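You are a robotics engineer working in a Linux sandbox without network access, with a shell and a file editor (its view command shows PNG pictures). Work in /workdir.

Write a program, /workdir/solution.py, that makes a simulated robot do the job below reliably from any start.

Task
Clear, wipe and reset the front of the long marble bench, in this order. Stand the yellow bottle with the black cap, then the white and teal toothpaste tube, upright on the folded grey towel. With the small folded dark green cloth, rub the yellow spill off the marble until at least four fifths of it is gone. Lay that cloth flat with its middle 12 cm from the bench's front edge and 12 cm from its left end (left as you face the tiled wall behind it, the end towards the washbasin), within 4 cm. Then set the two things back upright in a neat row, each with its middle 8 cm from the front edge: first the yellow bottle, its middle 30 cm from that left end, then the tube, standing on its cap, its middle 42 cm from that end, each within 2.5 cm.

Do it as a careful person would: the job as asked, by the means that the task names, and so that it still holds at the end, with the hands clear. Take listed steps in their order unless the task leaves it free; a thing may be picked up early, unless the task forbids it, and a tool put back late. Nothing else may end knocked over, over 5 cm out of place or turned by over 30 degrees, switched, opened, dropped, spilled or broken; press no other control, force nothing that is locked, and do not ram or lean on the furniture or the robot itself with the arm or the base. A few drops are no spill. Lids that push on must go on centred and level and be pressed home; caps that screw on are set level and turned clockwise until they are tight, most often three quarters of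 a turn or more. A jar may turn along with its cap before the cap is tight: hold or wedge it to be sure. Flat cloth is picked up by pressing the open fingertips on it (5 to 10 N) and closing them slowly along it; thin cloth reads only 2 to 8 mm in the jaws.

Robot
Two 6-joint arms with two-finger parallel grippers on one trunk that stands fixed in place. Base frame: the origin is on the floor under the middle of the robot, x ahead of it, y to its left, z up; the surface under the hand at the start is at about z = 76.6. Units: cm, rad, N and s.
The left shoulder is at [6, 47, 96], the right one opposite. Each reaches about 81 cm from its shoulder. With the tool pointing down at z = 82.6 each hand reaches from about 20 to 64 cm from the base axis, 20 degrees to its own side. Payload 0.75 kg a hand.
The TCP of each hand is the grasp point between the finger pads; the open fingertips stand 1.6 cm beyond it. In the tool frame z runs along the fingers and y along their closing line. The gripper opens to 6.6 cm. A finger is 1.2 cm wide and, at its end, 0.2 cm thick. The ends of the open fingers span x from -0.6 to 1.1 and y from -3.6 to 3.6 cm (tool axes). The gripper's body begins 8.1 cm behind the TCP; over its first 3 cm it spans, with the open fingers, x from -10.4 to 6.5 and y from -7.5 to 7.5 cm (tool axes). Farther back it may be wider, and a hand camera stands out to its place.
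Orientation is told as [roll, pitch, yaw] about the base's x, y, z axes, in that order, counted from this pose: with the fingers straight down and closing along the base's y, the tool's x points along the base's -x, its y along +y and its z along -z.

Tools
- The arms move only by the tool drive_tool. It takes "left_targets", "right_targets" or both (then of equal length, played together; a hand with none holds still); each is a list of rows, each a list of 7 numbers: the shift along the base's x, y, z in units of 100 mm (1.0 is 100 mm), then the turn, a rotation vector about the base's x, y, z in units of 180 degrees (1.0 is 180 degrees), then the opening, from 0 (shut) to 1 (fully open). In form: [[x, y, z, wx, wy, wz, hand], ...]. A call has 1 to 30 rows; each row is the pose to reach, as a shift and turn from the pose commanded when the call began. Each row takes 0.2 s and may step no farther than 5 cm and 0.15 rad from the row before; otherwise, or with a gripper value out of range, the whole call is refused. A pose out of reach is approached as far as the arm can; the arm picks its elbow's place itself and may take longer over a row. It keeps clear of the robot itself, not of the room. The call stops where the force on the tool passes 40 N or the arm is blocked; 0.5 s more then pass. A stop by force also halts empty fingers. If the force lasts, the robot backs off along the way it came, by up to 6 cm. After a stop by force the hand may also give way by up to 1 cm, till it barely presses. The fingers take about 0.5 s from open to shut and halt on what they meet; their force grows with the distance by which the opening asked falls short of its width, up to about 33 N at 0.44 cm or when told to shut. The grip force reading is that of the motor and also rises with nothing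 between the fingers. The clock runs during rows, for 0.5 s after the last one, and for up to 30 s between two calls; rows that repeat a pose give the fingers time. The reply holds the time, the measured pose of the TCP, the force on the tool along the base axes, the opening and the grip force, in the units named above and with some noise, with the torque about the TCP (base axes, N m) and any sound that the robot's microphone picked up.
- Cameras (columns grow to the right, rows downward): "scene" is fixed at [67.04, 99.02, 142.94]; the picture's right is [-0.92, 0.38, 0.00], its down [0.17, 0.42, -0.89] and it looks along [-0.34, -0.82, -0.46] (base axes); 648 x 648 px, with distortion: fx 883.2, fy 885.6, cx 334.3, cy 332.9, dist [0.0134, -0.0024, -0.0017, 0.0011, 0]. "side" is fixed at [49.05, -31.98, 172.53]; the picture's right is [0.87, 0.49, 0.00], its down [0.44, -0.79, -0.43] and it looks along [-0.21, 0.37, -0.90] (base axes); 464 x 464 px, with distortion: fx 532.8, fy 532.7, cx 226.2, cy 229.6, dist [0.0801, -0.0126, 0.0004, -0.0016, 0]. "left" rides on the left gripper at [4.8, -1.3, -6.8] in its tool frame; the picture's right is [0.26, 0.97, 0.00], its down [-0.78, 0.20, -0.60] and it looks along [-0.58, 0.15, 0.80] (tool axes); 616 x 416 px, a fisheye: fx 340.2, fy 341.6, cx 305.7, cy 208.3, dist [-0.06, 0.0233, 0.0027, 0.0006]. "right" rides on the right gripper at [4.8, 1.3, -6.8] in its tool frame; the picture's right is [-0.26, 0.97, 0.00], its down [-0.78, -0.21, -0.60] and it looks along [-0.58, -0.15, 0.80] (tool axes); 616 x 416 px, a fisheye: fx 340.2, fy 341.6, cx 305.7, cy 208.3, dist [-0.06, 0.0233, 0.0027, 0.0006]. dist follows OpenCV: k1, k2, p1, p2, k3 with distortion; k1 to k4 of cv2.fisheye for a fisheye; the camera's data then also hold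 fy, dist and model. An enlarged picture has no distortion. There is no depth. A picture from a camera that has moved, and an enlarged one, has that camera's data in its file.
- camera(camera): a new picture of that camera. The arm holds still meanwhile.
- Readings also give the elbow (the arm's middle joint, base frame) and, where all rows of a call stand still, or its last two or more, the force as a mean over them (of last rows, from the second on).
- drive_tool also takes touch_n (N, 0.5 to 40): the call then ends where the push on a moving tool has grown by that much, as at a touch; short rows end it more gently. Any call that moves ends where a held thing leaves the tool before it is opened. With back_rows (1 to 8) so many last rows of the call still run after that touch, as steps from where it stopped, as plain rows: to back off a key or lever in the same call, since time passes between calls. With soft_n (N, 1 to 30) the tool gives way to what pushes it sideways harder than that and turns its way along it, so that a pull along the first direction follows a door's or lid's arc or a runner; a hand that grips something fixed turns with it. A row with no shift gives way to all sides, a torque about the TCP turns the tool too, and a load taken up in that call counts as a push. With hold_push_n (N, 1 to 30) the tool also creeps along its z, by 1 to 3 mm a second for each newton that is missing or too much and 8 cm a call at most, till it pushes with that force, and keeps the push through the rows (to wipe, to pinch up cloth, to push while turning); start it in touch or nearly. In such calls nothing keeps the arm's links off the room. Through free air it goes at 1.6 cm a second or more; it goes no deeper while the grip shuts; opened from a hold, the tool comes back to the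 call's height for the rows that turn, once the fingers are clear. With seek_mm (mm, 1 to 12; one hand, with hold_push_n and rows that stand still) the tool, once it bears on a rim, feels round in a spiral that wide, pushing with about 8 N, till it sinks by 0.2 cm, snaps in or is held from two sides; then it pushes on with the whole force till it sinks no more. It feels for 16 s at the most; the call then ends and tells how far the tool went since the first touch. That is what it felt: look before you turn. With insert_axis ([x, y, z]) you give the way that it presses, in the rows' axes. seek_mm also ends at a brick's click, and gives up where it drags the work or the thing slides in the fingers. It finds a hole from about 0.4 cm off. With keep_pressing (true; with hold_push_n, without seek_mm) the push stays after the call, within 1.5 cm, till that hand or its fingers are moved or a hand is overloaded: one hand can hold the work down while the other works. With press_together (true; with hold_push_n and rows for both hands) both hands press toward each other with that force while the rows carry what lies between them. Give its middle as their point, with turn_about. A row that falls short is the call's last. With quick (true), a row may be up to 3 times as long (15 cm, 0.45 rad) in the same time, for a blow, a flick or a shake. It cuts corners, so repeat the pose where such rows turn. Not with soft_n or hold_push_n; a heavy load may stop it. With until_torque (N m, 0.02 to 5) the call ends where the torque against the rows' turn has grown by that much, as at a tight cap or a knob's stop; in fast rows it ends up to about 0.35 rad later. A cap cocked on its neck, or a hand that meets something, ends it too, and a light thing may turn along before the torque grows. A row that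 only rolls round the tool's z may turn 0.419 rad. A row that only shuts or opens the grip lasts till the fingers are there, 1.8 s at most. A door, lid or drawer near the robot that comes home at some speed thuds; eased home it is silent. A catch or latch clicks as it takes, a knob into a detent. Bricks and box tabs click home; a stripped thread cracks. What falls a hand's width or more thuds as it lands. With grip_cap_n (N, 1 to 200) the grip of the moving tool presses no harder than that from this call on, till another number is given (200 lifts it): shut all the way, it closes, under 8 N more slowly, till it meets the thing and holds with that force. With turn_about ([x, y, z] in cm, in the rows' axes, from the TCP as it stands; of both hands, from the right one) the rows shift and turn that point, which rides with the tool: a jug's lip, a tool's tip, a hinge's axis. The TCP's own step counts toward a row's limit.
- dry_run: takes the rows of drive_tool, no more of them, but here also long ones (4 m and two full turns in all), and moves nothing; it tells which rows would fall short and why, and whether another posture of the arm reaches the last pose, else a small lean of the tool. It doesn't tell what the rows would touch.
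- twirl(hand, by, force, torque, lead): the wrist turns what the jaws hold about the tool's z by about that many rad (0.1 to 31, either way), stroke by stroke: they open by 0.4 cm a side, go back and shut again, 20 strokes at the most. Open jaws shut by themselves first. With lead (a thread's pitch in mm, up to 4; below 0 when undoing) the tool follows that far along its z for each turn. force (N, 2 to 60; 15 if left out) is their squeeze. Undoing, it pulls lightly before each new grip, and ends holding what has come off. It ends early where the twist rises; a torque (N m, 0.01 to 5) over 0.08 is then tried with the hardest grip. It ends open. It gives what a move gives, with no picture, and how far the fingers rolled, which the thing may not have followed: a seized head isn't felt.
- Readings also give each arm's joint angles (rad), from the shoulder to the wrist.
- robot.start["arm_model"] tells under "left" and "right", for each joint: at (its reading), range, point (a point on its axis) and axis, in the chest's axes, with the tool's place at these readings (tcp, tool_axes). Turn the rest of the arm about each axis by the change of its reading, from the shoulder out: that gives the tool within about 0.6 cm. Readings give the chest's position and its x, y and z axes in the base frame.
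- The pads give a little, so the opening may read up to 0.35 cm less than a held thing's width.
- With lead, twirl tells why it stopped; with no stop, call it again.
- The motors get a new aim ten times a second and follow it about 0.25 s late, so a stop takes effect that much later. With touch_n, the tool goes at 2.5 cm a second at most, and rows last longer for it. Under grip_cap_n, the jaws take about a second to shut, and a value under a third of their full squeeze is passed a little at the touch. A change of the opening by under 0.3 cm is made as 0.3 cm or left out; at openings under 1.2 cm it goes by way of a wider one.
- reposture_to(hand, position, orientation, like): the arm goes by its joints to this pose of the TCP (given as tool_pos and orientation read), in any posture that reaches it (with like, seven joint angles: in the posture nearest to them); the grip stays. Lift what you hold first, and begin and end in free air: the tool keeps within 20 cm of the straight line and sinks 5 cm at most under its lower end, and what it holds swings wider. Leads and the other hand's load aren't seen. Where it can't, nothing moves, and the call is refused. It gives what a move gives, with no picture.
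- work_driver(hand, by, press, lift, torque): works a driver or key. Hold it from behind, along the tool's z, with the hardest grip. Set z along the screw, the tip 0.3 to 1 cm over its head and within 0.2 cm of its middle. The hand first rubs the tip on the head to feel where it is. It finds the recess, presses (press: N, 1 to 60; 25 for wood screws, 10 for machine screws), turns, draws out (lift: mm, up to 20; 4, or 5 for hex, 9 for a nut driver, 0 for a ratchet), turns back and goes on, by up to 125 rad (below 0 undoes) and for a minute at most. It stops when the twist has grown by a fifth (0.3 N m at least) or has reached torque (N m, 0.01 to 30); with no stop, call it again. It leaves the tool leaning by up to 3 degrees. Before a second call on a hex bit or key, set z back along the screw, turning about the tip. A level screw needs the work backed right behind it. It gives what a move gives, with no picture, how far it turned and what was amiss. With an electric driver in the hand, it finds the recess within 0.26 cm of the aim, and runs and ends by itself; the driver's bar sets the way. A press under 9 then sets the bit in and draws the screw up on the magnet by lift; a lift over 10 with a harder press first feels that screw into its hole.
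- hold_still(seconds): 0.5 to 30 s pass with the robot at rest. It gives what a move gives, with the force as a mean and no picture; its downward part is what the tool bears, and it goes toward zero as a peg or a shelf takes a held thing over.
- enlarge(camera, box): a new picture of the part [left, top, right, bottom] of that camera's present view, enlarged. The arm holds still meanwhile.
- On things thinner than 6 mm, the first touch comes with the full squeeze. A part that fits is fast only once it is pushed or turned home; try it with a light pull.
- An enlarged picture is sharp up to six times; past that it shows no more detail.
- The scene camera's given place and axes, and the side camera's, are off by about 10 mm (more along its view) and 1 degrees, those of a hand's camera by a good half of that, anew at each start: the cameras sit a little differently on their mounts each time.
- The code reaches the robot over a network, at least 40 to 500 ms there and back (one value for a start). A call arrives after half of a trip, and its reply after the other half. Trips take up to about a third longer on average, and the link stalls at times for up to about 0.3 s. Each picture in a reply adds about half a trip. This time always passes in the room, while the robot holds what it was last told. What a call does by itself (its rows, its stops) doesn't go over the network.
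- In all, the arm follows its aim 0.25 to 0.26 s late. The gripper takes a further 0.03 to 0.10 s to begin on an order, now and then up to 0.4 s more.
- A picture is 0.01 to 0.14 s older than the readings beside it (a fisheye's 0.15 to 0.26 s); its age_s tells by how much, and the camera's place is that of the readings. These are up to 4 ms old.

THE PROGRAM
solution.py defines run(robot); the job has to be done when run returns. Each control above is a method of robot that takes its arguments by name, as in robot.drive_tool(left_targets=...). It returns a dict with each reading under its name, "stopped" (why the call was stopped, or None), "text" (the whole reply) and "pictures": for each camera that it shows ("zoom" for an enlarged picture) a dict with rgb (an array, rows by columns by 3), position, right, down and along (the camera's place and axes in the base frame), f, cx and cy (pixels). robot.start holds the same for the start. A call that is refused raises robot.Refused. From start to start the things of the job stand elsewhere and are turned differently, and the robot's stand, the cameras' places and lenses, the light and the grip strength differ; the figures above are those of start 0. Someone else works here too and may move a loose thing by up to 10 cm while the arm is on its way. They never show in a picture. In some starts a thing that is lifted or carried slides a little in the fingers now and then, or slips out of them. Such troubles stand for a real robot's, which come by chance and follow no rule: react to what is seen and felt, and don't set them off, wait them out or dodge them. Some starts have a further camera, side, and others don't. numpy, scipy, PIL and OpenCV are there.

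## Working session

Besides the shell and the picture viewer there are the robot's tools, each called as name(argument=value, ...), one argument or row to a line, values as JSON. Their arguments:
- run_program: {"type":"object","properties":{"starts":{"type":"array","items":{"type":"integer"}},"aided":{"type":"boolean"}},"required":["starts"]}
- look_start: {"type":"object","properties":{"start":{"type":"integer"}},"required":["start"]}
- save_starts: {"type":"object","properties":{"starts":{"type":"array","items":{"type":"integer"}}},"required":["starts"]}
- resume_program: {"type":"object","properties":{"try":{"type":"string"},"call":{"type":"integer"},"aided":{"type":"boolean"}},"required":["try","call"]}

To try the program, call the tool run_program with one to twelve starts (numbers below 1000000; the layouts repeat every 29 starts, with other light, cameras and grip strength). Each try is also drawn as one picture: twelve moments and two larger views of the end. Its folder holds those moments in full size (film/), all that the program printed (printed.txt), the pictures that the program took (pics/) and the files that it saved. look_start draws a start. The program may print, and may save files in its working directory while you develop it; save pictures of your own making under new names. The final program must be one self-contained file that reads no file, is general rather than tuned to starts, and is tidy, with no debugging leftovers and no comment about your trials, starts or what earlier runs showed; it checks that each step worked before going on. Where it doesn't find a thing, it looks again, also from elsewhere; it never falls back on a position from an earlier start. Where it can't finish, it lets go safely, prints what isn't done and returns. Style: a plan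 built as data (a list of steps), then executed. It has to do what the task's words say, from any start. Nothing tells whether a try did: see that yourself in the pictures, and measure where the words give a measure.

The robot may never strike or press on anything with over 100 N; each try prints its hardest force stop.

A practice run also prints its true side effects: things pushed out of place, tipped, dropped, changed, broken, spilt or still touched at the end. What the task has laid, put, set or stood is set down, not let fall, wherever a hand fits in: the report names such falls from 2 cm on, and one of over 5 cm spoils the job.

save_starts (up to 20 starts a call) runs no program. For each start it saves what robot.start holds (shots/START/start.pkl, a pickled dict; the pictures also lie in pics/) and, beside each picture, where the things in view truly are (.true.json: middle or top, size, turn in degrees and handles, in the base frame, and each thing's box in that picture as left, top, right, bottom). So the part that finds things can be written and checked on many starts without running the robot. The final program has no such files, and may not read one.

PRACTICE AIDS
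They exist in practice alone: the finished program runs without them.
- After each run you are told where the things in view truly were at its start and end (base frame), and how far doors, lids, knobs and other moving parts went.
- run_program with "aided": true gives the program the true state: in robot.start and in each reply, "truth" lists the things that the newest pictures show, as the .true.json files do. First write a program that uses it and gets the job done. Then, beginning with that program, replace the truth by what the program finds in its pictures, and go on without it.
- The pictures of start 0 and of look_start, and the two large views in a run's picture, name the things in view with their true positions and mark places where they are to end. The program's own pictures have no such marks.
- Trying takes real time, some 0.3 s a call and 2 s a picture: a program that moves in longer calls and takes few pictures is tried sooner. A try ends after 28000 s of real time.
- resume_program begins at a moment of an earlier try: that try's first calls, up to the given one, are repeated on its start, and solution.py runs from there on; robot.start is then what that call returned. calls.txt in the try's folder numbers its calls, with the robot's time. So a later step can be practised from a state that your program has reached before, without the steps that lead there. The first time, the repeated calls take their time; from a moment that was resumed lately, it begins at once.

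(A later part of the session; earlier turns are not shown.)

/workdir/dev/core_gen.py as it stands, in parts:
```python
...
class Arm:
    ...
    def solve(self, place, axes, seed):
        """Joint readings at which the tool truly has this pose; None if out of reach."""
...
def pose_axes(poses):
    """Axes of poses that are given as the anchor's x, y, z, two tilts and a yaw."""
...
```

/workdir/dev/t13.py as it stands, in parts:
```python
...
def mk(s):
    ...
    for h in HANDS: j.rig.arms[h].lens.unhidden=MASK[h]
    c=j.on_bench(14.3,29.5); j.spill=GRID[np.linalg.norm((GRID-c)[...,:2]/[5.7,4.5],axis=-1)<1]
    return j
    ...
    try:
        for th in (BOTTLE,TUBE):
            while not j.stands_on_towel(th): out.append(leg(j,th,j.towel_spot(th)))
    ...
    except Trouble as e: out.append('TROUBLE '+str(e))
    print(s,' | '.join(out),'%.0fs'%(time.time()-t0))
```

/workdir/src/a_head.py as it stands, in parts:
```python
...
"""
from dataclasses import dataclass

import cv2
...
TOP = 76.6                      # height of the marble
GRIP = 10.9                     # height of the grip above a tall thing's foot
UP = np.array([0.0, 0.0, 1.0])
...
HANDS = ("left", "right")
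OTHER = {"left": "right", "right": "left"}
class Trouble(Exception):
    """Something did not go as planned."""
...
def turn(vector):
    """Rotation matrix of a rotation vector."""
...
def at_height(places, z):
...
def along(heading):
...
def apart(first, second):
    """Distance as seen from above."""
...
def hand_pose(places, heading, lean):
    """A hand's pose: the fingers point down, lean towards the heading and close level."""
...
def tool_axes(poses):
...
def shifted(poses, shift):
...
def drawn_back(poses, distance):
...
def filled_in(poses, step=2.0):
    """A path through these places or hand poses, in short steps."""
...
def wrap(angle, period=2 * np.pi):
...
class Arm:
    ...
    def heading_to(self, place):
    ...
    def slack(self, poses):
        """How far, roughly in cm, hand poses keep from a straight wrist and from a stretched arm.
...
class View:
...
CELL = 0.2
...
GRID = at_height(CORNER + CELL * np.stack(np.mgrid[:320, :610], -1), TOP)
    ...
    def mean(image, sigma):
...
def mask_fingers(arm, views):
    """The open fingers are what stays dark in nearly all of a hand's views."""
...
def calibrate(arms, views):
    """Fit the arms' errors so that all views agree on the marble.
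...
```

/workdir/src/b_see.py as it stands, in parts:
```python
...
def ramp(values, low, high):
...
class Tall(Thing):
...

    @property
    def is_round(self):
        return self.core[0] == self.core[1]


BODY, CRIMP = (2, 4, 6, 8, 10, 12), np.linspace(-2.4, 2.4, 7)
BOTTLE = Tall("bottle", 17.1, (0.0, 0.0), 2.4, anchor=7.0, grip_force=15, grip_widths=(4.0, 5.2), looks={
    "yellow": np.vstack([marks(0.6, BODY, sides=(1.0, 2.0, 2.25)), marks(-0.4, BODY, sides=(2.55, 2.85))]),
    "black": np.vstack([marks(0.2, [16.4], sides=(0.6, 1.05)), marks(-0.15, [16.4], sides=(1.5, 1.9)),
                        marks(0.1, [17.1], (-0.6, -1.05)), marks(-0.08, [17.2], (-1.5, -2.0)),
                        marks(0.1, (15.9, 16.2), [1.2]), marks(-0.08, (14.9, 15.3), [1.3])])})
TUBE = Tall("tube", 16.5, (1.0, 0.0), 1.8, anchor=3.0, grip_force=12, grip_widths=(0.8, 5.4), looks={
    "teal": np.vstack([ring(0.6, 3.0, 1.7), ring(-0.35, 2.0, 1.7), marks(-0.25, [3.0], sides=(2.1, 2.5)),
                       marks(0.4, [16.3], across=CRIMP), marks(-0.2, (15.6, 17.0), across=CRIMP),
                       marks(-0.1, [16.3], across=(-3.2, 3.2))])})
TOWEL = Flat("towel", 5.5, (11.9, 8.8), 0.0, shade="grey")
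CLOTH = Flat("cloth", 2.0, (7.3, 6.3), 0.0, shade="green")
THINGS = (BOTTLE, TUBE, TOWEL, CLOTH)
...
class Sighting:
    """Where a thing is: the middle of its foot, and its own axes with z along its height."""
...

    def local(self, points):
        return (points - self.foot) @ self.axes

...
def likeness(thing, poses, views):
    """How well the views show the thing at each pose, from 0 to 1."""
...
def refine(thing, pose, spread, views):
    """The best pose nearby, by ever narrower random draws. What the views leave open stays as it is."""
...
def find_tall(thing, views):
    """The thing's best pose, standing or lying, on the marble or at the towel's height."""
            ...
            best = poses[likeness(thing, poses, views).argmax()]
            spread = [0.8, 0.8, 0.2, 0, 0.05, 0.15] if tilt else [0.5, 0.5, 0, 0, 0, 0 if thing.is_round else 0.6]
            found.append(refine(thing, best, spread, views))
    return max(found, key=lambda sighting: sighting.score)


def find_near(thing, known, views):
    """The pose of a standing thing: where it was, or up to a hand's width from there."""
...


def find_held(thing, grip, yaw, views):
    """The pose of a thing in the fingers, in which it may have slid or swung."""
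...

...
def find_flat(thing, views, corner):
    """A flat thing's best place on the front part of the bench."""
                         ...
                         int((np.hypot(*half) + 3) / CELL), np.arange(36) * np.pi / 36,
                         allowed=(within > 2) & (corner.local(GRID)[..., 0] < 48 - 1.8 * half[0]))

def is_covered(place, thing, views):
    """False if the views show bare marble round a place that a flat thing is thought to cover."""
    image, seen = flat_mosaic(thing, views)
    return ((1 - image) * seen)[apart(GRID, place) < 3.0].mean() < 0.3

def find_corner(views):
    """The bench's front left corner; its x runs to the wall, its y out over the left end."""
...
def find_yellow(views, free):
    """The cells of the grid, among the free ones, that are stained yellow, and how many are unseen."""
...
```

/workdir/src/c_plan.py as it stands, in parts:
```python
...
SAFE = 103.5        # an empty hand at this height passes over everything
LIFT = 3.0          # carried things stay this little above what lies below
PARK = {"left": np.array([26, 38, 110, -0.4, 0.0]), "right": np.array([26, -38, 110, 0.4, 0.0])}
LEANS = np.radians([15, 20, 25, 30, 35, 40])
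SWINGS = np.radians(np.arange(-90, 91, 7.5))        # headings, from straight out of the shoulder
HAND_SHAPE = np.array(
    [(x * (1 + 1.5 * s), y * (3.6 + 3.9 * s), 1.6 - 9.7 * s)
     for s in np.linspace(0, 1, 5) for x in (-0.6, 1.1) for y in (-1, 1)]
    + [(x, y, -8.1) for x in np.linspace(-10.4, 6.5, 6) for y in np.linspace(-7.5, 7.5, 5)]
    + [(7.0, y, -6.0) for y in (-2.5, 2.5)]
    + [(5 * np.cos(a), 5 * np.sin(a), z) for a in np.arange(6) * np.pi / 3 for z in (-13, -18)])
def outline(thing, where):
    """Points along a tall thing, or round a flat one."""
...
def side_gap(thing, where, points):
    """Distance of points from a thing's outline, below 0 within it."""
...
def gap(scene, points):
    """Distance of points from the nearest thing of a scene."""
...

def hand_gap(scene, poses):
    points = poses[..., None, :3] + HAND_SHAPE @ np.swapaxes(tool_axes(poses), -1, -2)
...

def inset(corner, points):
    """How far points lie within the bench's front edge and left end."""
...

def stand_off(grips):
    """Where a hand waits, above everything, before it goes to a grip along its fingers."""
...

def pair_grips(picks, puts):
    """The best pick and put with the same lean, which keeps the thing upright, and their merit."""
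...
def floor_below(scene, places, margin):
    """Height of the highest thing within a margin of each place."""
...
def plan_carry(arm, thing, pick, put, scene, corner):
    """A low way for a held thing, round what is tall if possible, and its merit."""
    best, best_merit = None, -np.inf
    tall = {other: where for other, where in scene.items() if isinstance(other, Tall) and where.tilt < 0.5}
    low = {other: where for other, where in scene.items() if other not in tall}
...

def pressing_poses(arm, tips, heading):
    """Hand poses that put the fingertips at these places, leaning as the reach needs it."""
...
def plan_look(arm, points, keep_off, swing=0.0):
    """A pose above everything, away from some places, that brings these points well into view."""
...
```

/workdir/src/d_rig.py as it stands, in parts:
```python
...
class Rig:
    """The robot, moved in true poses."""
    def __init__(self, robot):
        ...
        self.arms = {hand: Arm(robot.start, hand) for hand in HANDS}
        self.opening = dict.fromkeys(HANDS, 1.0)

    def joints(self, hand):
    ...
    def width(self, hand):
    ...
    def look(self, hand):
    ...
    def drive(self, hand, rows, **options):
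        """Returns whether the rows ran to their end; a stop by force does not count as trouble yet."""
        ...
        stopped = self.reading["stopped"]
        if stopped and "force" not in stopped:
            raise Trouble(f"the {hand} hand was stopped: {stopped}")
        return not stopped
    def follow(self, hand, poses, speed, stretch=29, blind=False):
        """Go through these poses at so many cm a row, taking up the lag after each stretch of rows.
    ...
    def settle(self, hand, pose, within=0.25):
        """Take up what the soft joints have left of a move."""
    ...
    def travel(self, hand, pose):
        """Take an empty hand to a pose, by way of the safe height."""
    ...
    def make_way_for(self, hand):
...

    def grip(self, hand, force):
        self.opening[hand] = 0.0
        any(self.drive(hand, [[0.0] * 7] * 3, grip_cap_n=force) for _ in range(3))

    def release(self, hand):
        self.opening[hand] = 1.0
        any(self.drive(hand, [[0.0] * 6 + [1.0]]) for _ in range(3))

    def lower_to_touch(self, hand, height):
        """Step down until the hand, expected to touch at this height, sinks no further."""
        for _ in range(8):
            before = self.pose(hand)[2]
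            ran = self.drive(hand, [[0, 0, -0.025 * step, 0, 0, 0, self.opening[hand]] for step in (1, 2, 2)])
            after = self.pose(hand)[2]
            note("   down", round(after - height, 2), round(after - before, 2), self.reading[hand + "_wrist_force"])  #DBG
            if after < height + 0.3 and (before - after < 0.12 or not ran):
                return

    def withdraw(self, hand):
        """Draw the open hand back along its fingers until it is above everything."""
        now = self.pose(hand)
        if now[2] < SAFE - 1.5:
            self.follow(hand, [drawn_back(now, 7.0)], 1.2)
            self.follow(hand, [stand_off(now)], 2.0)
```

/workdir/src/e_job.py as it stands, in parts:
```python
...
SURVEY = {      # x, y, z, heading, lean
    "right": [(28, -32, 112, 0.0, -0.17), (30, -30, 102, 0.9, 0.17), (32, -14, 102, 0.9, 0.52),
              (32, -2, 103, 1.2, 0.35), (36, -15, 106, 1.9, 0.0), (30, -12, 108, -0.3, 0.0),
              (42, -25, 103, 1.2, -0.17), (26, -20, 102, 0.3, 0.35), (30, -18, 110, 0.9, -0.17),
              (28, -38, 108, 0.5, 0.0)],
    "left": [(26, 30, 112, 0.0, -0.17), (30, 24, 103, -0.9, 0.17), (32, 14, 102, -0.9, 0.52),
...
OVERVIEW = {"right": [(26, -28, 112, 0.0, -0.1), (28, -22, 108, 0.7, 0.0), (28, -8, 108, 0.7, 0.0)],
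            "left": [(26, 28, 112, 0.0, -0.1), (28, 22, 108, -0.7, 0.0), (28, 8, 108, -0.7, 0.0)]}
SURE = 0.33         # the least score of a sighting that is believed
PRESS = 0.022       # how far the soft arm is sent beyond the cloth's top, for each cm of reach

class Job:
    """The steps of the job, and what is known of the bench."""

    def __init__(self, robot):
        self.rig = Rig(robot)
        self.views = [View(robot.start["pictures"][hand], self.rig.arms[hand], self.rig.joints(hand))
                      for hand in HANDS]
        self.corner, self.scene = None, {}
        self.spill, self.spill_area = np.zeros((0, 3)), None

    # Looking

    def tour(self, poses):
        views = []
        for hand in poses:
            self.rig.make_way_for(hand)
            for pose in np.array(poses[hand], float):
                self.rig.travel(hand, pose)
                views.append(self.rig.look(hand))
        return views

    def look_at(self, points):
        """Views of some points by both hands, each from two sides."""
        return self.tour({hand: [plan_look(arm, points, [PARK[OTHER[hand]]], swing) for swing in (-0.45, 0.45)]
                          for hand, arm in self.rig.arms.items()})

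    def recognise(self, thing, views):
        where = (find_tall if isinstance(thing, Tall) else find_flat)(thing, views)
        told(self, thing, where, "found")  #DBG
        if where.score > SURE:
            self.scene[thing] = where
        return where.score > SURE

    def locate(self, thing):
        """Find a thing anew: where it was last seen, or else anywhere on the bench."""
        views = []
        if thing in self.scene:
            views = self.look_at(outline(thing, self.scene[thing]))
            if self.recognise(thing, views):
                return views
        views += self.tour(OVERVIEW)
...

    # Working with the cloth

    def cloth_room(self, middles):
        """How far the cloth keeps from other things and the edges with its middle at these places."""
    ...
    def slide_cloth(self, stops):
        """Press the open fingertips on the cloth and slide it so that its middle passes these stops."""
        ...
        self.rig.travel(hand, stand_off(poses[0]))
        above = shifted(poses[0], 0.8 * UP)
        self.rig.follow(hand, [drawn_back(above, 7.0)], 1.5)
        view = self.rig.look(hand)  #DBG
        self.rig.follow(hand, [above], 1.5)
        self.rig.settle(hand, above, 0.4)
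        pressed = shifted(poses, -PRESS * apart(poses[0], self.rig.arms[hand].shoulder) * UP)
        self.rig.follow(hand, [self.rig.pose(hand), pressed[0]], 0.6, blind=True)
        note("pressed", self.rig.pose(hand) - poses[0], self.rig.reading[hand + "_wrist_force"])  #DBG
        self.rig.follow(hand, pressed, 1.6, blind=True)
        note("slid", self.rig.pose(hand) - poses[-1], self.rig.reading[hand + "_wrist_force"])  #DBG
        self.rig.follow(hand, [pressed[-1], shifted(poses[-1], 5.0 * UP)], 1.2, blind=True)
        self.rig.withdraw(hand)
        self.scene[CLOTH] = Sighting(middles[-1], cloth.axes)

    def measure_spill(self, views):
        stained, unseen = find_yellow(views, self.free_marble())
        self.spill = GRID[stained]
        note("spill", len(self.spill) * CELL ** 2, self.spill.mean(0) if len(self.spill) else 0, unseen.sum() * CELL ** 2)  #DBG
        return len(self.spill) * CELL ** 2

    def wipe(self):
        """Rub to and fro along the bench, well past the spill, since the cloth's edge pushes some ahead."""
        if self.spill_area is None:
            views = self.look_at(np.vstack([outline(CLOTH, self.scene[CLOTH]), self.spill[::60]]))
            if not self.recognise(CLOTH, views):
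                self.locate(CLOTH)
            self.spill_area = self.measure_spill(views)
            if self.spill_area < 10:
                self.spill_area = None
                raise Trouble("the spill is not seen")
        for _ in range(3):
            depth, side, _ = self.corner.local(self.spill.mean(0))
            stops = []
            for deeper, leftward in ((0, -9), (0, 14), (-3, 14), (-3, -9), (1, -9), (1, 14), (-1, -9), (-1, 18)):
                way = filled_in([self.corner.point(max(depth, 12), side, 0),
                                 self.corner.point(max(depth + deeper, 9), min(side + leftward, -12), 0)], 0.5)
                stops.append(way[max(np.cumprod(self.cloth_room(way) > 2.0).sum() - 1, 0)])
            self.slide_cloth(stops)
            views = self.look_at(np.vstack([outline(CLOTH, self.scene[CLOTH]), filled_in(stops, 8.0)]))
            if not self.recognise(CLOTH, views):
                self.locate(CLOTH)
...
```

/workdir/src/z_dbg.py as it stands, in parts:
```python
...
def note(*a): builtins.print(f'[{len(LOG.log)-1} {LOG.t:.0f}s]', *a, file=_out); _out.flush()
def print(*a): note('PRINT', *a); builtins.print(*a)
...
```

```bash
cd /workdir && cp -r src old/src_012 && python - <<'E'
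s=open('src/b_see.py').read()
s=s.replace("< 48 - 1.8 * half[0]))","< 42))").replace(".mean() < 0.3",".mean() < 0.45")
open('src/b_see.py','w').write(s)

s=open('src/c_plan.py').read()
old=s[s.index("def stand_off"):s.index("def pair_grips")]
new='''def grip_point(where):
    """Where a tall thing is gripped; on a lying one, so high that the fingertips stay clear."""
    point = where.point(0, 0, GRIP)
    return at_height(point, max(point[2], TOP + 2.3))


def stand_off(grips):
    """Where a hand waits before it goes to a grip along its fingers."""
    return drawn_back(grips, np.clip((SAFE - grips[..., 2]) / np.cos(grips[..., 4]), 15.0, 21.0))


def rate(arm, grips, scene):
    """The merits of grips by reach and room. A grip is usable if its merit is above 0."""
    reach = np.min([arm.slack(poses) for poses in (grips, shifted(grips, LIFT * UP), stand_off(grips))], 0)
    merit, usable = np.zeros_like(reach), reach > 0
    room = np.min([hand_gap(scene, drawn_back(grips[usable], back)) for back in (0, 4, 8)], 0)
    merit[usable] = np.minimum(reach[usable].clip(max=2.5) + 0.5, room.clip(max=3.5) - 0.5)
    return merit


def rate_grips(arm, foot, scene, yaw=None):
    """Grips on a thing that stands at a place, by lean and heading, and their merits.

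    With a yaw, the jaws should meet the thing's flat sides.
    """
    grips = hand_pose(foot + GRIP * UP, arm.heading_to(foot) + SWINGS, LEANS[:, None])
    ease = np.exp(-0.15 * SWINGS ** 2 - 2 * (LEANS[:, None] - 0.42) ** 2)
    if yaw is not None:
        askew = np.abs(wrap(grips[..., 3] - yaw, np.pi))
        ease = ease * np.maximum(np.exp(-(askew / 0.85) ** 4 - 0.3 * askew), 0.4 * (askew > 1.45))
    return grips, rate(arm, grips, scene) * ease


'''
s=s.replace(old,new)
old=s[s.index("def hand_gap"):s.index("def inset")]
new='''def carried(poses, local):
    """Where points that ride with the tool are at each pose."""
    return poses[..., None, :3] + local @ np.swapaxes(tool_axes(poses), -1, -2)


def hand_gap(scene, poses):
    return gap(scene, carried(poses, HAND_SHAPE)).min(-1)


'''
s=s.replace(old,new)
new='''def plan_raising(arm, thing, where, spots, scene):
    """Ways that take up a lying thing and set it down at one of some spots.

    Yields the merit, the hand's path and whether the thing then stands. Where it cannot be stood
    up at once, it is laid down again with its foot away from the shoulder, which makes that easy.
    """
    point, footward = grip_point(where), np.arctan2(-where.axes[1, 2], -where.axes[0, 2])
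    swings = np.radians(np.arange(-135, 136, 15))
    for sense, slant in itertools.product((1, -1), np.radians([45, 35, 25, 15, 0, -15, -30])):
        heading = arm.heading_to(point) + wrap(footward + (sense < 0) * np.pi - arm.heading_to(point))
        pick = hand_pose(point, heading, sense * slant)
        pick_merit = min(rate(arm, pick[None], scene)[0], 2 * (carried(pick, HAND_SHAPE[4:])[:, 2].min() - TOP))
        if pick_merit < 0.5:
            continue
        load = (outline(thing, where) - point) @ tool_axes(pick)
        for stands, height, rise in ((True, GRIP, GRIP), (False, 2.3, 0.0)):
            puts = hand_pose(spots[:, None] + height * UP, arm.heading_to(spots)[:, None] + swings,
                             pick[4] - sense * where.tilt * stands).reshape(-1, 5)
            merits = np.minimum(rate(arm, puts, scene), pick_merit) * np.exp(-apart(puts, pick) / 60)
            if stands:
                merits *= np.exp(-0.5 * puts[:, 4] ** 2 - 0.05 * (puts[:, 3] - heading) ** 2)
            else:
                outward = sense * np.cos(puts[:, 3] - arm.heading_to(puts))
                merits *= 0.1 * ramp(outward, -0.3, 0.7) * np.exp(-apart(puts, arm.shoulder) / 60)
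            for index in np.argsort(-merits)[:min(12, (merits > 0).sum())]:
                floor = floor_below(scene, filled_in([point, puts[index, :3]]), 8.0).max()
                level = max(floor + max(rise, height), point[2]) + LIFT
                over = filled_in([shifted(end, (level - end[2]) * UP) for end in (pick, puts[index])])
                path = np.vstack([pick, over, puts[index]])
                room = min(hand_gap(scene, over).min(), gap(scene, carried(path[1:], load)).min() - thing.radius)
                if room > 1.0 and arm.slack(over).min() > 0:
                    yield merits[index], path, stands
                    break


def pressing_poses('''
s=s.replace("def pressing_poses(",new,1)
open('src/c_plan.py','w').write(s)

s=open('src/a_head.py').read()
s=s.replace("from dataclasses import dataclass\n","import itertools\nfrom dataclasses import dataclass\n")
open('src/a_head.py','w').write(s)

s=open('src/d_rig.py').read()
old=s[s.index("    def grip(self"):s.index("    def withdraw")]
new='''    def grip(self, hand, force):
        self.opening[hand] = 0.0
        any(self.drive(hand, [[0.0] * 7] * 3, grip_cap_n=force) for _ in range(3))
        self.loaded[hand] = self.width(hand) > 0.5

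    def release(self, hand):
        self.opening[hand], self.loaded[hand] = 1.0, False
        any(self.drive(hand, [[0.0] * 6 + [1.0]]) for _ in range(3))

    def lower_to_touch(self, hand, height=-np.inf):
        """Step down until the hand sinks no further: at the height expected, or against a clear push."""
        for _ in range(40):
            before = self.pose(hand)[2]
            ran = self.drive(hand, [[0, 0, -0.025 * step, 0, 0, 0, self.opening[hand]] for step in (1, 2, 2)])
            after, push = self.pose(hand)[2], self.reading[hand + "_wrist_force"][2]
            note("   down", round(after - height, 2), round(after - before, 2), self.reading[hand + "_wrist_force"])  #DBG
            if (before - after < 0.12 or not ran) and (after < height + 0.5 or push > 11) or push > 17:
                return

'''
s=s.replace(old,new)
s=s.replace("        self.opening = dict.fromkeys(HANDS, 1.0)\n","        self.opening, self.loaded = dict.fromkeys(HANDS, 1.0), dict.fromkeys(HANDS, False)\n")
s=s.replace('''        if stopped and "force" not in stopped:
''','''        if stopped and "left the tool" in stopped:
            self.loaded[hand] = False
            raise Trouble(f"the load slipped out of the {hand} hand")
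        if stopped and "force" not in stopped:
''')
old=s[s.index("    def withdraw"):]
new='''    def withdraw(self, hand):
        """Draw the open hand back along its fingers until it is clear of what it held."""
        now = self.pose(hand)
        if now[2] < SAFE - 1.5:
            self.follow(hand, [drawn_back(now, 7.0)], 1.2)
            self.follow(hand, [stand_off(now)], 2.0)
'''
s=s.replace(old,new)
open('src/d_rig.py','w').write(s)

s=open('src/e_job.py').read()
a=s.index("class Job:"); b=s.index("    # Working with the cloth")
new='''class Job:
    """The steps of the job, and what is known of the bench."""

    def __init__(self, robot):
        self.rig = Rig(robot)
        self.corner, self.scene = None, {}
        self.stain, self.first_stain = np.zeros(GRID.shape[:2], bool), None

    # Looking

    def tour(self, poses):
        views = []
        for hand in poses:
            self.rig.make_way_for(hand)
            for pose in np.array(poses[hand], float):
                self.rig.travel(hand, pose)
                views.append(self.rig.look(hand))
        return views

    def look_at(self, points):
        """Views of some points by both hands, each from two sides."""
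        return self.tour({hand: [plan_look(arm, points, [PARK[OTHER[hand]]], swing) for swing in (-0.45, 0.45)]
                          for hand, arm in self.rig.arms.items()})

    def glance(self):
        """Views by both hands from where they are."""
        return [self.rig.look(hand) for hand in HANDS]

    def recognise(self, thing, views):
        where = find_tall(thing, views) if isinstance(thing, Tall) else find_flat(thing, views, self.corner)
        told(self, thing, where, "found")  #DBG
        if where.score > SURE:
            self.scene[thing] = where
        return where.score > SURE

    def locate(self, thing):
        """Find a thing anew: where it was last seen, or else anywhere on the bench."""
        views = []
        if thing in self.scene:
            views = self.look_at(outline(thing, self.scene[thing]))
            if self.recognise(thing, views):
                return
        if not self.recognise(thing, views + self.tour(OVERVIEW)):
            raise Trouble(f"the {thing.name} is nowhere to be seen")

    def take_stock(self, views):
        """Find all things; look closer at those that are in doubt or lie on their side."""
        for thing in [thing for thing in THINGS if not self.recognise(thing, views) or self.scene[thing].lies]:
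            self.locate(thing)

    def confirm(self, thing):
        """Check that a tall thing is where it is thought to be, and that the other has not been moved."""
        views = self.glance()
        for tall in (BOTTLE, TUBE):
            known = self.scene[tall]
            where = find_near(tall, known, views)
            told(self, tall, where, "confirm" if tall is thing else "  other")  #DBG
            if tall is thing and where.score > SURE and apart(grip_point(where), grip_point(known)) < 2.0:
                self.scene[tall] = where
            elif tall is thing or (where.score > SURE + 0.1 and apart(where.foot, known.foot) > 2.5):
                raise Trouble(f"the {tall.name} is not where it was")

    def others(self, thing):
        return {other: where for other, where in self.scene.items() if other is not thing}

    def on_bench(self, depth, from_end):
        return self.corner.point(depth, -from_end, 0)

    def measure_stain(self, views):
        """The spill's area on the front of the bench. What is out of sight counts as it was."""
        depth, side, _ = np.moveaxis(self.corner.local(GRID), -1, 0)
        free = (inset(self.corner, GRID) > 1.0) & (depth < 28) & (side > -58) & (gap(self.scene, GRID) > 1.5)
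        stained, unseen = find_yellow(views, free)
        self.stain = stained | (self.stain & unseen)
        note("spill", round(self.stain.sum() * CELL ** 2, 1), GRID[self.stain].mean(0) if self.stain.any() else 0, "unseen", round((self.stain & unseen).sum() * CELL ** 2, 1))  #DBG
        return self.stain.sum() * CELL ** 2

    def survey(self):
        """Calibrate the arms, then find the bench's corner and all things."""
        views = self.glance() + self.tour(SURVEY)
        miss, shared = calibrate(self.rig.arms, views)
        note("calibration", miss, shared)  #DBG
        if miss > 0.008 or shared < 300:
            raise Trouble("the hands' views do not agree")
        for arm in self.rig.arms.values():
            mask_fingers(arm, views)
        corner = find_corner(views)
        told(self, None, corner, "corner")  #DBG
        if corner.score < SURE:
            raise Trouble("the bench's corner is not seen")
        self.corner = corner
        self.take_stock(views)
        self.measure_stain(views)

    # Moving the tall things

    def free_spots(self, thing, spacing):
        """Places on the marble where a thing can wait, and how roomy they are, up to 1."""
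        step = round(spacing / CELL)
        spots = GRID[::step, ::step].reshape(-1, 3)
        room = np.minimum(gap(self.others(thing), spots) - thing.radius, inset(self.corner, spots) - 2.5)
        if self.stain.any():
            room = np.minimum(room, apart(spots[:, None], GRID[self.stain][::7]).min(1) - thing.radius + 2.0)
        usable = (room > 2.5) & (self.corner.local(spots)[:, 0] < 26)
        return spots[usable], room[usable].clip(max=4.0) / 4

    def relays(self, thing, picks, goal):
        """Legs that end at a spot from which the other hand can bring the thing to its goal."""
        others, arms = self.others(thing), self.rig.arms
        finals = {hand: rate_grips(arm, goal, others)[1].max(-1) for hand, arm in arms.items()}
        for spot, room in zip(*self.free_spots(thing, 2.0)):
            if max(apart(spot, arm.shoulder) for arm in arms.values()) > 72:
                continue
            rated = {hand: rate_grips(arm, spot, others) for hand, arm in arms.items()}
            way = apart(spot, self.scene[thing].foot) + apart(spot, goal)
            for hand in HANDS:
                pick, put, merit = pair_grips(picks[hand], rated[hand])
                onward = np.minimum(rated[OTHER[hand]][1].max(-1), finals[OTHER[hand]]).max()
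                yield hand, pick, put, min(merit, onward, 2.0) * room * np.exp(-way / 100)

    def plan_leg(self, thing, goal):
        """The hand, pick, put and path that bring a standing thing to its goal, or nearer to it."""
        where, others = self.scene[thing], self.others(thing)
        yaw = None if thing.is_round else where.yaw
        picks = {hand: rate_grips(arm, where.foot, others, yaw) for hand, arm in self.rig.arms.items()}
        legs = [(hand, *pair_grips(picks[hand], rate_grips(arm, goal, others)))
                for hand, arm in self.rig.arms.items()]
        if max(leg[-1] for leg in legs) < 0.6:
            legs += self.relays(thing, picks, goal)
        legs = [(hand, pick, put, *plan_carry(self.rig.arms[hand], thing, pick, put, others, self.corner), merit)
                for hand, pick, put, merit in sorted(legs, key=lambda leg: -leg[-1])[:12] if merit > 0]
        legs = [leg for leg in legs if leg[3] is not None]
        if not legs:
            raise Trouble(f"no hand can bring the {thing.name} to its place")
        leg = max(legs, key=lambda leg: leg[4] + 3 * np.log(leg[5]))
        note("leg", thing.name, leg[0], leg[1], leg[2], np.array(leg[4:]))  #DBG
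        return leg[:4]

    def post_watcher(self, hand, path):
        """Place the other hand so that its camera sees what this one takes along a path."""
        ends = np.array([end[:3] + height * UP for end in path[[0, -1]] for height in (-GRIP, -3, 5)])
        watch = plan_look(self.rig.arms[OTHER[hand]], at_height(ends, ends[:, 2].clip(TOP)), path)
        if apart(self.rig.pose(hand), watch) < 26:
            self.rig.make_way_for(OTHER[hand])
        self.rig.travel(OTHER[hand], watch)

    def pick_up(self, hand, thing, pick):
        """Look again from just above, go in along the fingers and grip. Returns the pose of the grip."""
        self.rig.travel(hand, stand_off(pick))
        self.rig.follow(hand, [drawn_back(pick, 10.0)], 1.5)
        self.confirm(thing)
        pick = hand_pose(grip_point(self.scene[thing]), *pick[3:])
        self.rig.follow(hand, [drawn_back(pick, 7.0), pick], 1.2, stretch=3)
        self.rig.settle(hand, pick)
        self.rig.grip(hand, thing.grip_force)
        self.check_hold(hand, thing)
        return self.rig.pose(hand)

    def check_hold(self, hand, thing):
        held(self, hand, thing)  #DBG
        if not thing.grip_widths[0] < self.rig.width(hand) < thing.grip_widths[1]:
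            raise Trouble(f"the {thing.name} is not properly in the fingers")

    def held_yaw(self, hand):
        """The jaws turn a flat thing along them, unless they hold it by its edges."""
        return self.rig.pose(hand)[3] + (self.rig.width(hand) > 3.6) * np.pi / 2

    def see_held(self, hand, thing, views):
        """How far a held thing has slid down in the fingers, and how far its top has swung forward."""
        self.check_hold(hand, thing)
        pose = self.rig.pose(hand)
        where = find_held(thing, pose, self.held_yaw(hand), views)
        told(self, thing, where, "in hand")  #DBG
        if where.score < SURE:
            return 0.0, 0.0
        return where.local(pose[:3])[2] - GRIP, np.arcsin(where.axes[:, 2] @ along(pose[3]))

    def set_down(self, hand, thing, put, views):
        """Bring a held thing upright, lower it until it stands, let go and check it."""
        for _ in range(4):
            slid, swung = self.see_held(hand, thing, views)
            if abs(swung) < 0.1:
                break
            put = hand_pose(put[:3], put[3], self.rig.pose(hand)[4] + swung)
            self.rig.settle(hand, shifted(put, (slid + LIFT) * UP), 1.0)
            views = self.glance()
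        above = shifted(put, (slid + 1.3) * UP)
        self.rig.follow(hand, [above], 1.0)
        self.rig.settle(hand, above, 0.5)
        self.rig.lower_to_touch(hand, put[2] + slid)
        held(self, hand, thing)  #DBG
        pose = self.rig.pose(hand)
        level = TOP + TOWEL.height * (pose[2] - slid - GRIP > TOP + TOWEL.height / 2)
        self.scene[thing] = Sighting(at_height(pose, level), turn(self.held_yaw(hand) * UP))
        self.rig.release(hand)
        self.rig.withdraw(hand)
        self.confirm(thing)

    def carry(self, thing, goal):
        """One leg of a standing thing's way to its goal."""
        hand, pick, put, path = self.plan_leg(thing, goal)
        self.post_watcher(hand, shifted(path, -LIFT * UP))
        pick = self.pick_up(hand, thing, pick)
        path[0, :2] = pick[:2]
        self.rig.follow(hand, [shifted(path[0], 0.8 * UP)], 1.0)
        self.rig.settle(hand, path[0], 1.0)
        views = self.glance()
        slid, _ = self.see_held(hand, thing, views)
        if slid > 1.6:
            print(f"The {thing.name} has slid in the fingers; it is set down for a new grip.")
            self.set_down(hand, thing, pick, views)
            return
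        path = shifted(path, max(slid, 0.0) * UP)
        self.rig.follow(hand, path[1:], 1.6, stretch=6)
        views = self.glance()
        if put[2] > TOP + GRIP + 1 and not is_covered(put, TOWEL, [views[HANDS.index(OTHER[hand])]]):
            self.rig.follow(hand, path[::-1], 1.6, stretch=6)
            self.set_down(hand, thing, pick, self.glance())
            raise Trouble("the towel is not where it was")
        self.set_down(hand, thing, put, views)

    def raise_up(self, thing):
        """Stand a fallen thing up on free marble, or first lay it so that this can be done."""
        spots = self.free_spots(thing, 3.0)[0]
        ways = [(*way, hand) for hand, arm in self.rig.arms.items()
                for way in plan_raising(arm, thing, self.scene[thing], spots, self.others(thing))]
        if not ways:
            raise Trouble(f"no hand can take up the fallen {thing.name}")
        _, path, stands, hand = max(ways, key=lambda way: way[0])
        note("raise", hand, stands, path[0], path[-1], len(ways), _)  #DBG
        self.post_watcher(hand, path)
        self.pick_up(hand, thing, path[0])
        self.rig.follow(hand, path[1:-1], 1.4, stretch=6)
        if stands:
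            self.set_down(hand, thing, path[-1], self.glance())
        else:
            self.rig.lower_to_touch(hand, path[-1, 2])
            self.let_go()
            self.locate(thing)

    def bring(self, thing, goal, is_there):
        for _ in range(LEGS):
            if is_there(self.scene[thing]):
                return
            if self.scene[thing].lies:
                self.raise_up(thing)
            else:
                self.carry(thing, goal)
        if not is_there(self.scene[thing]):
            raise Trouble(f"the {thing.name} has not come to its place")

    def stand_on_towel(self, *things):
        """Each takes one half of the towel: the free one, or the one farther from the other thing."""
        towel = self.scene[TOWEL]
        halves = [towel.point(x, 0, TOWEL.height) for x in (-5.5, 5.5)]
        for thing in things:
            other = self.scene[TUBE if thing is BOTTLE else BOTTLE]
            self.bring(thing, max(halves, key=lambda spot: apart(spot, other.foot)), lambda where: (
                not where.lies and where.foot[2] > TOP + 1 and side_gap(TOWEL, towel, where.foot) < -2.5))

    def stand_in_row(self, *things):
        for thing in things:
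            goal = self.on_bench(*PLACES[thing])
            self.bring(thing, goal, lambda where: not where.lies and np.linalg.norm(where.foot - goal) < 1.6)

'''
s=s[:a]+new+s[b:]
a=s.index("        self.rig.make_way_for(hand)\n        self.rig.travel(hand, stand_off(poses[0]))")
new='''        above = shifted(poses[0], 0.8 * UP)
        self.rig.make_way_for(hand)
        self.rig.travel(hand, stand_off(above))
        self.rig.follow(hand, [drawn_back(above, 7.0)], 1.5)
        seen = find_flat(CLOTH, [self.rig.look(hand)], self.corner)
        told(self, CLOTH, seen, "confirm")  #DBG
        if seen.score < SURE or apart(seen.foot, cloth.foot) > 2.5:
            raise Trouble("the cloth is not where it was")
        self.rig.follow(hand, [above], 1.5)
        self.rig.settle(hand, above, 0.4)
        pressed = shifted(poses, -PRESS * apart(poses[0], self.rig.arms[hand].shoulder) * UP)
        self.rig.follow(hand, [self.rig.pose(hand), pressed[0]], 0.6, blind=True)
        note("pressed", self.rig.pose(hand) - poses[0], self.rig.reading[hand + "_wrist_force"])  #DBG
        self.rig.follow(hand, pressed, 1.6, blind=True)
        note("slid", self.rig.pose(hand) - poses[-1], self.rig.reading[hand + "_wrist_force"])  #DBG
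        self.rig.follow(hand, [pressed[-1], shifted(poses[-1], 5.0 * UP)], 1.2, blind=True)
        self.rig.withdraw(hand)
        self.scene[CLOTH] = Sighting(middles[-1], cloth.axes)

    def inspect_stain(self, places):
        """Look at the cloth and at these places on the marble. Returns the spill's area."""
        views = self.look_at(np.vstack([outline(CLOTH, self.scene[CLOTH]), places]))
        if not self.recognise(CLOTH, views):
            self.locate(CLOTH)
        return self.measure_stain(views)

    def strokes(self):
        """To and fro along the bench, well past the spill, since the cloth's edge pushes some ahead."""
        depth, side, _ = self.corner.local(GRID[self.stain].mean(0))
        stops = []
        for deeper, leftward in STROKES:
            way = filled_in([self.corner.point(max(depth, 12), side, 0),
                             self.corner.point(max(depth + deeper, 9), min(side + leftward, -12), 0)], 0.5)
            stops.append(way[max(np.cumprod(self.cloth_room(way) > 2.0).sum() - 1, 0)])
        return stops

    def wipe(self):
        self.stand_on_towel(BOTTLE, TUBE)
        left = self.inspect_stain(GRID[self.stain][::60])
        if self.first_stain is None:
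            if left < 10:
                raise Trouble("the spill is not seen")
            self.first_stain = left
        for _ in range(3):
            if left > 0.08 * self.first_stain:
                stops = self.strokes()
                self.slide_cloth(stops)
                left = self.inspect_stain(filled_in(stops, 8.0))
        if left > 0.15 * self.first_stain:
            raise Trouble("too much of the spill is left")

    def lay_cloth(self):
        goal = self.on_bench(*PLACES[CLOTH])
        for _ in range(3):
            if apart(self.scene[CLOTH].foot, goal) > 2.0:
                self.slide_cloth([goal])
                self.locate(CLOTH)
        if apart(self.scene[CLOTH].foot, goal) > 3.0:
            raise Trouble("the cloth is not at its place")

    # Between the steps

    def let_go(self):
        """Set down what a hand still holds, and draw both hands back."""
        for hand in HANDS:
            if self.rig.loaded[hand]:
                self.rig.lower_to_touch(hand)
            if self.rig.opening[hand] < 1.0:
                self.rig.release(hand)
            self.rig.withdraw(hand)

    def look_over(self):
        self.let_go()
        if self.corner is not None:
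            self.take_stock(self.tour(OVERVIEW))

    def check_all(self):
        self.look_over()
        self.lay_cloth()
        self.stand_in_row(BOTTLE, TUBE)

    def park(self):
        self.let_go()
        for hand in HANDS:
            self.rig.travel(hand, PARK[hand])


PLAN = [        # a step names all that has to hold after it, and does what of that is missing
    ("survey the bench", Job.survey, ()),
    ("stand the bottle on the towel", Job.stand_on_towel, (BOTTLE,)),
    ("stand the tube on the towel", Job.stand_on_towel, (BOTTLE, TUBE)),
    ("rub the spill off", Job.wipe, ()),
    ("lay the cloth at the left end", Job.lay_cloth, ()),
    ("set the bottle back", Job.stand_in_row, (BOTTLE,)),
    ("set the tube back", Job.stand_in_row, (BOTTLE, TUBE)),
    ("check the result", Job.check_all, ()),
    ("take the hands away", Job.park, ()),
]


def carry_out(job, name, action, arguments, attempts):
    """Do one step; after any trouble, look the bench over and try again."""
    for attempt in range(attempts):
        try:
            if attempt:
                job.look_over()
            action(job, *arguments)
            return True
        except Trouble as trouble:
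            print(f"Trying to {name}: {trouble}.")
    return False


def run(robot):
    job = Job(robot)
    for index, step in enumerate(PLAN):
        note("=====", step[0])  #DBG
        if not carry_out(job, *step, ATTEMPTS):
            carry_out(job, *PLAN[-1], 1)
            print("Not done:", "; ".join(name for name, _, _ in PLAN[index:-1] or [step]) + ".")
            return
    print("The job is done.")
'''
s=s[:a]+new
s=s.replace("SURE = 0.33 ","""PLACES = {CLOTH: (12, 12), BOTTLE: (8, 30), TUBE: (8, 42)}      # from the front edge and the left end
STROKES = [(0, -9), (0, 14), (-3, 14), (-3, -9), (1, -9), (1, 14), (-1, -9), (-1, 18)]     # deeper, leftward
ATTEMPTS = 6        # at each step
LEGS = 6            # times that a thing may be taken up in one attempt
SURE = 0.33 """)
open('src/e_job.py','w').write(s)

s=open('src/b_see.py').read()
s=s.replace('''    def local(self, points):''','''    @property
    def lies(self):
        return self.tilt > 0.5

    def local(self, points):''')
old=s[s.index("def find_near"):s.index("def find_held")]
new='''def pose_doubt(thing, lies):
    """How far a first guess at a pose may be off."""
    return [0.8, 0.8, 0.3, 0, 0.05, 0.15] if lies else [0.5, 0.5, 0, 0, 0, 0 if thing.is_round else 0.4]


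def find_near(thing, known, views):
    """The thing's pose: where it was, or shifted by up to a hand's width."""
    shifts = np.mgrid[-11:11:0.7, -11:11:0.7].reshape(2, -1).T
    poses = known.pose(thing) + np.pad(shifts, ((0, 0), (0, 4)))
    same, moved = (refine(thing, pose, pose_doubt(thing, known.lies), views)
                   for pose in (known.pose(thing), poses[likeness(thing, poses, views).argmax()]))
    return moved if moved.score > same.score + 0.05 else same


'''
s=s.replace(old,new)
s=s.replace('''            spread = [0.8, 0.8, 0.2, 0, 0.05, 0.15] if tilt else [0.5, 0.5, 0, 0, 0, 0 if thing.is_round else 0.6]
            found.append(refine(thing, best, spread, views))''','''            found.append(refine(thing, best, pose_doubt(thing, tilt > 0), views))''')
open('src/b_see.py','w').write(s)
s=open('src/c_plan.py').read()
s=s.replace("isinstance(other, Tall) and where.tilt < 0.5}","isinstance(other, Tall) and not where.lies}")
open('src/c_plan.py','w').write(s)
E
grep -n "def pose" -A3 src/b_see.py | head -20; grep -n "yxz" src/*.py
```

```text
103:    def pose(self, thing):
104-        return np.r_[self.point(0, 0, thing.anchor), Rotation.from_matrix(self.axes).as_euler("yxz")]
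105-
106-
107:def pose_axes(poses):
108-    """Axes of poses that are given as the anchor's x, y, z, two tilts and a yaw."""
109-    return Rotation.from_euler("yxz", poses[..., 3:]).as_matrix()
110-
--
160:def pose_doubt(thing, lies):
161-    """How far a first guess at a pose may be off."""
162-    return [0.8, 0.8, 0.3, 0, 0.05, 0.15] if lies else [0.5, 0.5, 0, 0, 0, 0 if thing.is_round else 0.4]
163-
src/b_see.py:104:        return np.r_[self.point(0, 0, thing.anchor), Rotation.from_matrix(self.axes).as_euler("yxz")]
src/b_see.py:109:    return Rotation.from_euler("yxz", poses[..., 3:]).as_matrix()
src/b_see.py:178:    poses = np.c_[grip[:3] + (thing.anchor - hangs)[:, None] * turned.apply(UP), turned.as_euler("yxz")]
```

```bash
cd /workdir && python - <<'E'
s=open('src/e_job.py').read()
s=s.replace("PLACES = {CLOTH: (12, 12), BOTTLE: (8, 30), TUBE: (8, 42)}      # from the front edge and the left end\n",
"PLACES = {CLOTH: (12, 12), BOTTLE: (8, 30), TUBE: (8, 42)}      # from the front edge and the left end\nTOLERANCES = {CLOTH: 4.0, BOTTLE: 2.5, TUBE: 2.5}\n")
old=s[s.index("    def stand_in_row"):s.index("    # Working with the cloth")]
new='''    def stand_in_row(self, *things, share=0.62):
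        """Set things at their places, to within a share of the tolerance."""
        for thing in things:
            goal, within = self.on_bench(*PLACES[thing]), share * TOLERANCES[thing]
            self.bring(thing, goal, lambda where: not where.lies and np.linalg.norm(where.foot - goal) < within)

'''
s=s.replace(old,new)
old=s[s.index("    def lay_cloth"):s.index("    # Between the steps")]
new='''    def lay_cloth(self, share=0.55):
        goal, within = self.on_bench(*PLACES[CLOTH]), share * TOLERANCES[CLOTH]
        for _ in range(3):
            if apart(self.scene[CLOTH].foot, goal) > within:
                self.slide_cloth([goal])
                self.locate(CLOTH)
        if apart(self.scene[CLOTH].foot, goal) > within:
            raise Trouble("the cloth is not at its place")

'''
s=s.replace(old,new)
s=s.replace("        self.lay_cloth()\n        self.stand_in_row(BOTTLE, TUBE)\n","        self.lay_cloth(share=0.85)\n        self.stand_in_row(BOTTLE, TUBE, share=0.85)\n")
open('src/e_job.py','w').write(s)

s=open('dev/t13.py').read()
s=s.replace("j.spill=GRID[np.linalg.norm((GRID-c)[...,:2]/[5.7,4.5],axis=-1)<1]","j.stain=np.linalg.norm((GRID-c)[...,:2]/[5.7,4.5],axis=-1)<1")
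old=s[s.index("        for th in (BOTTLE,TUBE):"):s.index("    except Trouble")]
new='''        j.carry=lambda th,goal: out.append(leg(j,th,goal))
        j.stand_on_towel(BOTTLE,TUBE)
        j.scene[CLOTH].foot=j.on_bench(12,12); j.stain[:]=0
        j.stand_in_row(BOTTLE,TUBE)
'''
s=s.replace(old,new)
s=s.replace("    print(s,' | '.join(out),'%.0fs'%(time.time()-t0))","    import resource; print(s,' | '.join(out) if V or 'TROUBLE' in out[-1] else len(out),'%.0fs'%(time.time()-t0),resource.getrusage(0).ru_maxrss//1024,end='\\n' if V else ' ; ')")
open('dev/t13.py','w').write(s)
E
python dev/t13.py
cat > dev/t21.py <<'E'
import sys; sys.path.insert(0,'/workdir/dev')
A=sys.argv[1:]; sys.argv=sys.argv[:1]
from t13 import *
rng=np.random.default_rng(int(A[0])); res=[]
for k in range(int(A[1])):
    try: j=mk(int(rng.integers(29)))
    except KeyError: continue
    th=(BOTTLE,TUBE)[k%2]; tw=j.scene[TOWEL]
    if th is TUBE: j.scene[BOTTLE]=Sighting(tw.point(5.5*rng.choice([-1,1]),0,5.5),np.eye(3))
    while True:
        yaw=rng.uniform(-np.pi,np.pi); onT=rng.random()<0.2 and th is BOTTLE
        mid=(tw.point(*rng.uniform(-3,3,2),5.5) if onT else j.on_bench(rng.uniform(4,28),rng.uniform(10,62)))+th.radius*UP
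        ax=pose_axes(np.r_[0,0,0,0,np.pi/2,yaw]); w=Sighting(mid-8.5*ax[:,2],ax)
        if gap(j.others(th),outline(th,w)).min()>th.radius-0.1: break
    out=[]; t0=time.time(); m0=j.corner.local(mid)[:2].round(0); fw=np.degrees(np.arctan2(-ax[1,2],-ax[0,2]))
    for step in range(3):
        j.scene[th]=w
        spots=j.free_spots(th,3.0)[0]
        ways=[(*way,h) for h,arm in j.rig.arms.items() for way in plan_raising(arm,th,w,spots,j.others(th))]
        if not ways: out.append('NONE'); break
        m,path,stands,h=max(ways,key=lambda x:x[0]); arm=j.rig.arms[h]; q=arm.home; bend=9
        for p in filled_in([PARK[h],stand_off(path[0]),*path,stand_off(path[-1]),PARK[h]],3):
            q2=arm.solve(p[:3],tool_axes(p),q)
            if q2 is None: bend=-9; break
            q=q2; bend=min(bend,q[4])
        out.append(f"{h[0]} {'UP' if stands else 'lay'} m{m:.2f} l{np.degrees(path[0,4]):.0f}>{np.degrees(path[-1,4]):.0f} b{bend:.2f}")
        R_=tool_axes(path[-1])@tool_axes(path[0]).T; w=Sighting(path[-1,:3]+R_@(w.foot-path[0,:3]),R_@w.axes)
        if stands: out.append('tilt%.0f'%np.degrees(w.tilt)); break
    print(th.name[0],'T' if onT else '',m0,'%.0f'%fw,*out,'%.0fs'%(time.time()-t0))
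E
echo; python dev/t21.py 0 40
```

```text
0 5 1s 245 ; 1 5 1s 245 ; 2 5 1s 245 ; 3 5 1s 245 ; 4 5 1s 245 ; 5 5 1s 245 ; 6 4 1s 245 ; 7 5 1s 245 ; 8 5 2s 245 ; 9 5 2s 245 ; 10 4 0s 245 ; 11 5 2s 245 ; 12 5 2s 245 ; 13 5 1s 245 ; 14 5 2s 245 ; 15 5 2s 245 ; 16 5 2s 245 ; 17 5 1s 245 ; 18 5 1s 245 ; 19 5 2s 245 ; 20 5 1s 245 ; 21 5 2s 245 ; 22 no truth 'front of the bench'
23 5 2s 245 ; 24 5 2s 245 ; 25 5 2s 245 ; 26 5 1s 245 ; 27 5 1s 245 ; 28 5 2s 245 ; 
b T [ 16. -69.] 7 NONE 0s
t  [ 25. -12.] -156 l UP m0.37 l-0>90 b0.92 tilt0 0s
b T [ 12. -61.] 173 NONE 0s
t  [  7. -45.] 62 r UP m0.46 l15>-75 b0.47 tilt0 0s
b  [ 28. -61.] 132 NONE 0s
t  [ 13. -17.] 144 l UP m0.61 l-0>90 b0.57 tilt0 0s
b  [ 19. -14.] -130 l UP m0.83 l15>-75 b1.09 tilt0 0s
t  [ 25. -13.] -167 l UP m0.37 l-15>-105 b-9.00 tilt0 0s
b  [  9. -15.] -71 l UP m1.18 l15>-75 b0.46 tilt0 0s
t  [ 16. -32.] 69 r lay m0.05 l25>25 b0.68 l UP m0.13 l30>120 b-9.00 tilt0 1s
b  [ 26. -60.] -49 r UP m0.40 l-15>75 b0.97 tilt0 1s
t  [ 27. -18.] -139 l UP m0.53 l0>-90 b1.04 tilt0 1s
b  [ 16. -22.] -130 l UP m1.00 l-15>75 b1.06 tilt0 1s
t  [ 17. -33.] -118 NONE 0s
b T [ 15. -68.] -115 NONE 0s
t  [ 24. -13.] -116 l UP m0.26 l0>-90 b1.08 tilt0 0s
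b  [ 17. -23.] 65 l UP m0.60 l0>-90 b1.00 tilt0 0s
t  [  7. -25.] -130 l UP m2.14 l45>-45 b1.15 tilt0 1s
b T [ 12. -65.] -145 NONE 0s
t  [ 24. -11.] -154 l UP m0.41 l-15>-105 b-9.00 tilt0 0s
b T [  9. -63.] -110 NONE 0s
t  [ 20. -47.] -1 NONE 0s
b T [ 14. -67.] 118 NONE 0s
t  [  4. -50.] -97 r UP m0.56 l-15>75 b0.84 tilt0 1s
b  [  9. -45.] 122 NONE 0s
t  [ 27. -14.] 118 l UP m0.35 l15>105 b0.75 tilt0 0s
b  [  8. -30.] 90 l UP m0.13 l-30>-120 b-9.00 tilt0 0s
t  [ 18. -20.] -166 l UP m0.59 l-0>90 b0.91 tilt0 0s
b  [ 28. -51.] 47 r UP m0.25 l15>-75 b0.72 tilt0 0s
t  [  6. -47.] 62 r UP m0.43 l0>-90 b0.81 tilt0 1s
b T [ 15. -60.] -143 NONE 0s
t  [ 28. -61.] -146 r UP m0.27 l15>105 b-9.00 tilt0 0s
b  [  6. -35.] -56 NONE 0s
t  [ 21. -27.] -126 NONE 0s
b T [ 14. -65.] -110 NONE 0s
t  [ 17. -22.] -132 l UP m1.00 l15>-75 b1.08 tilt0 1s
t  [ 20. -42.] 167 NONE 0s
b  [  8. -41.] -93 NONE 0s
t  [  6. -11.] 82 l UP m1.87 l-35>55 b0.90 tilt0 1s
```

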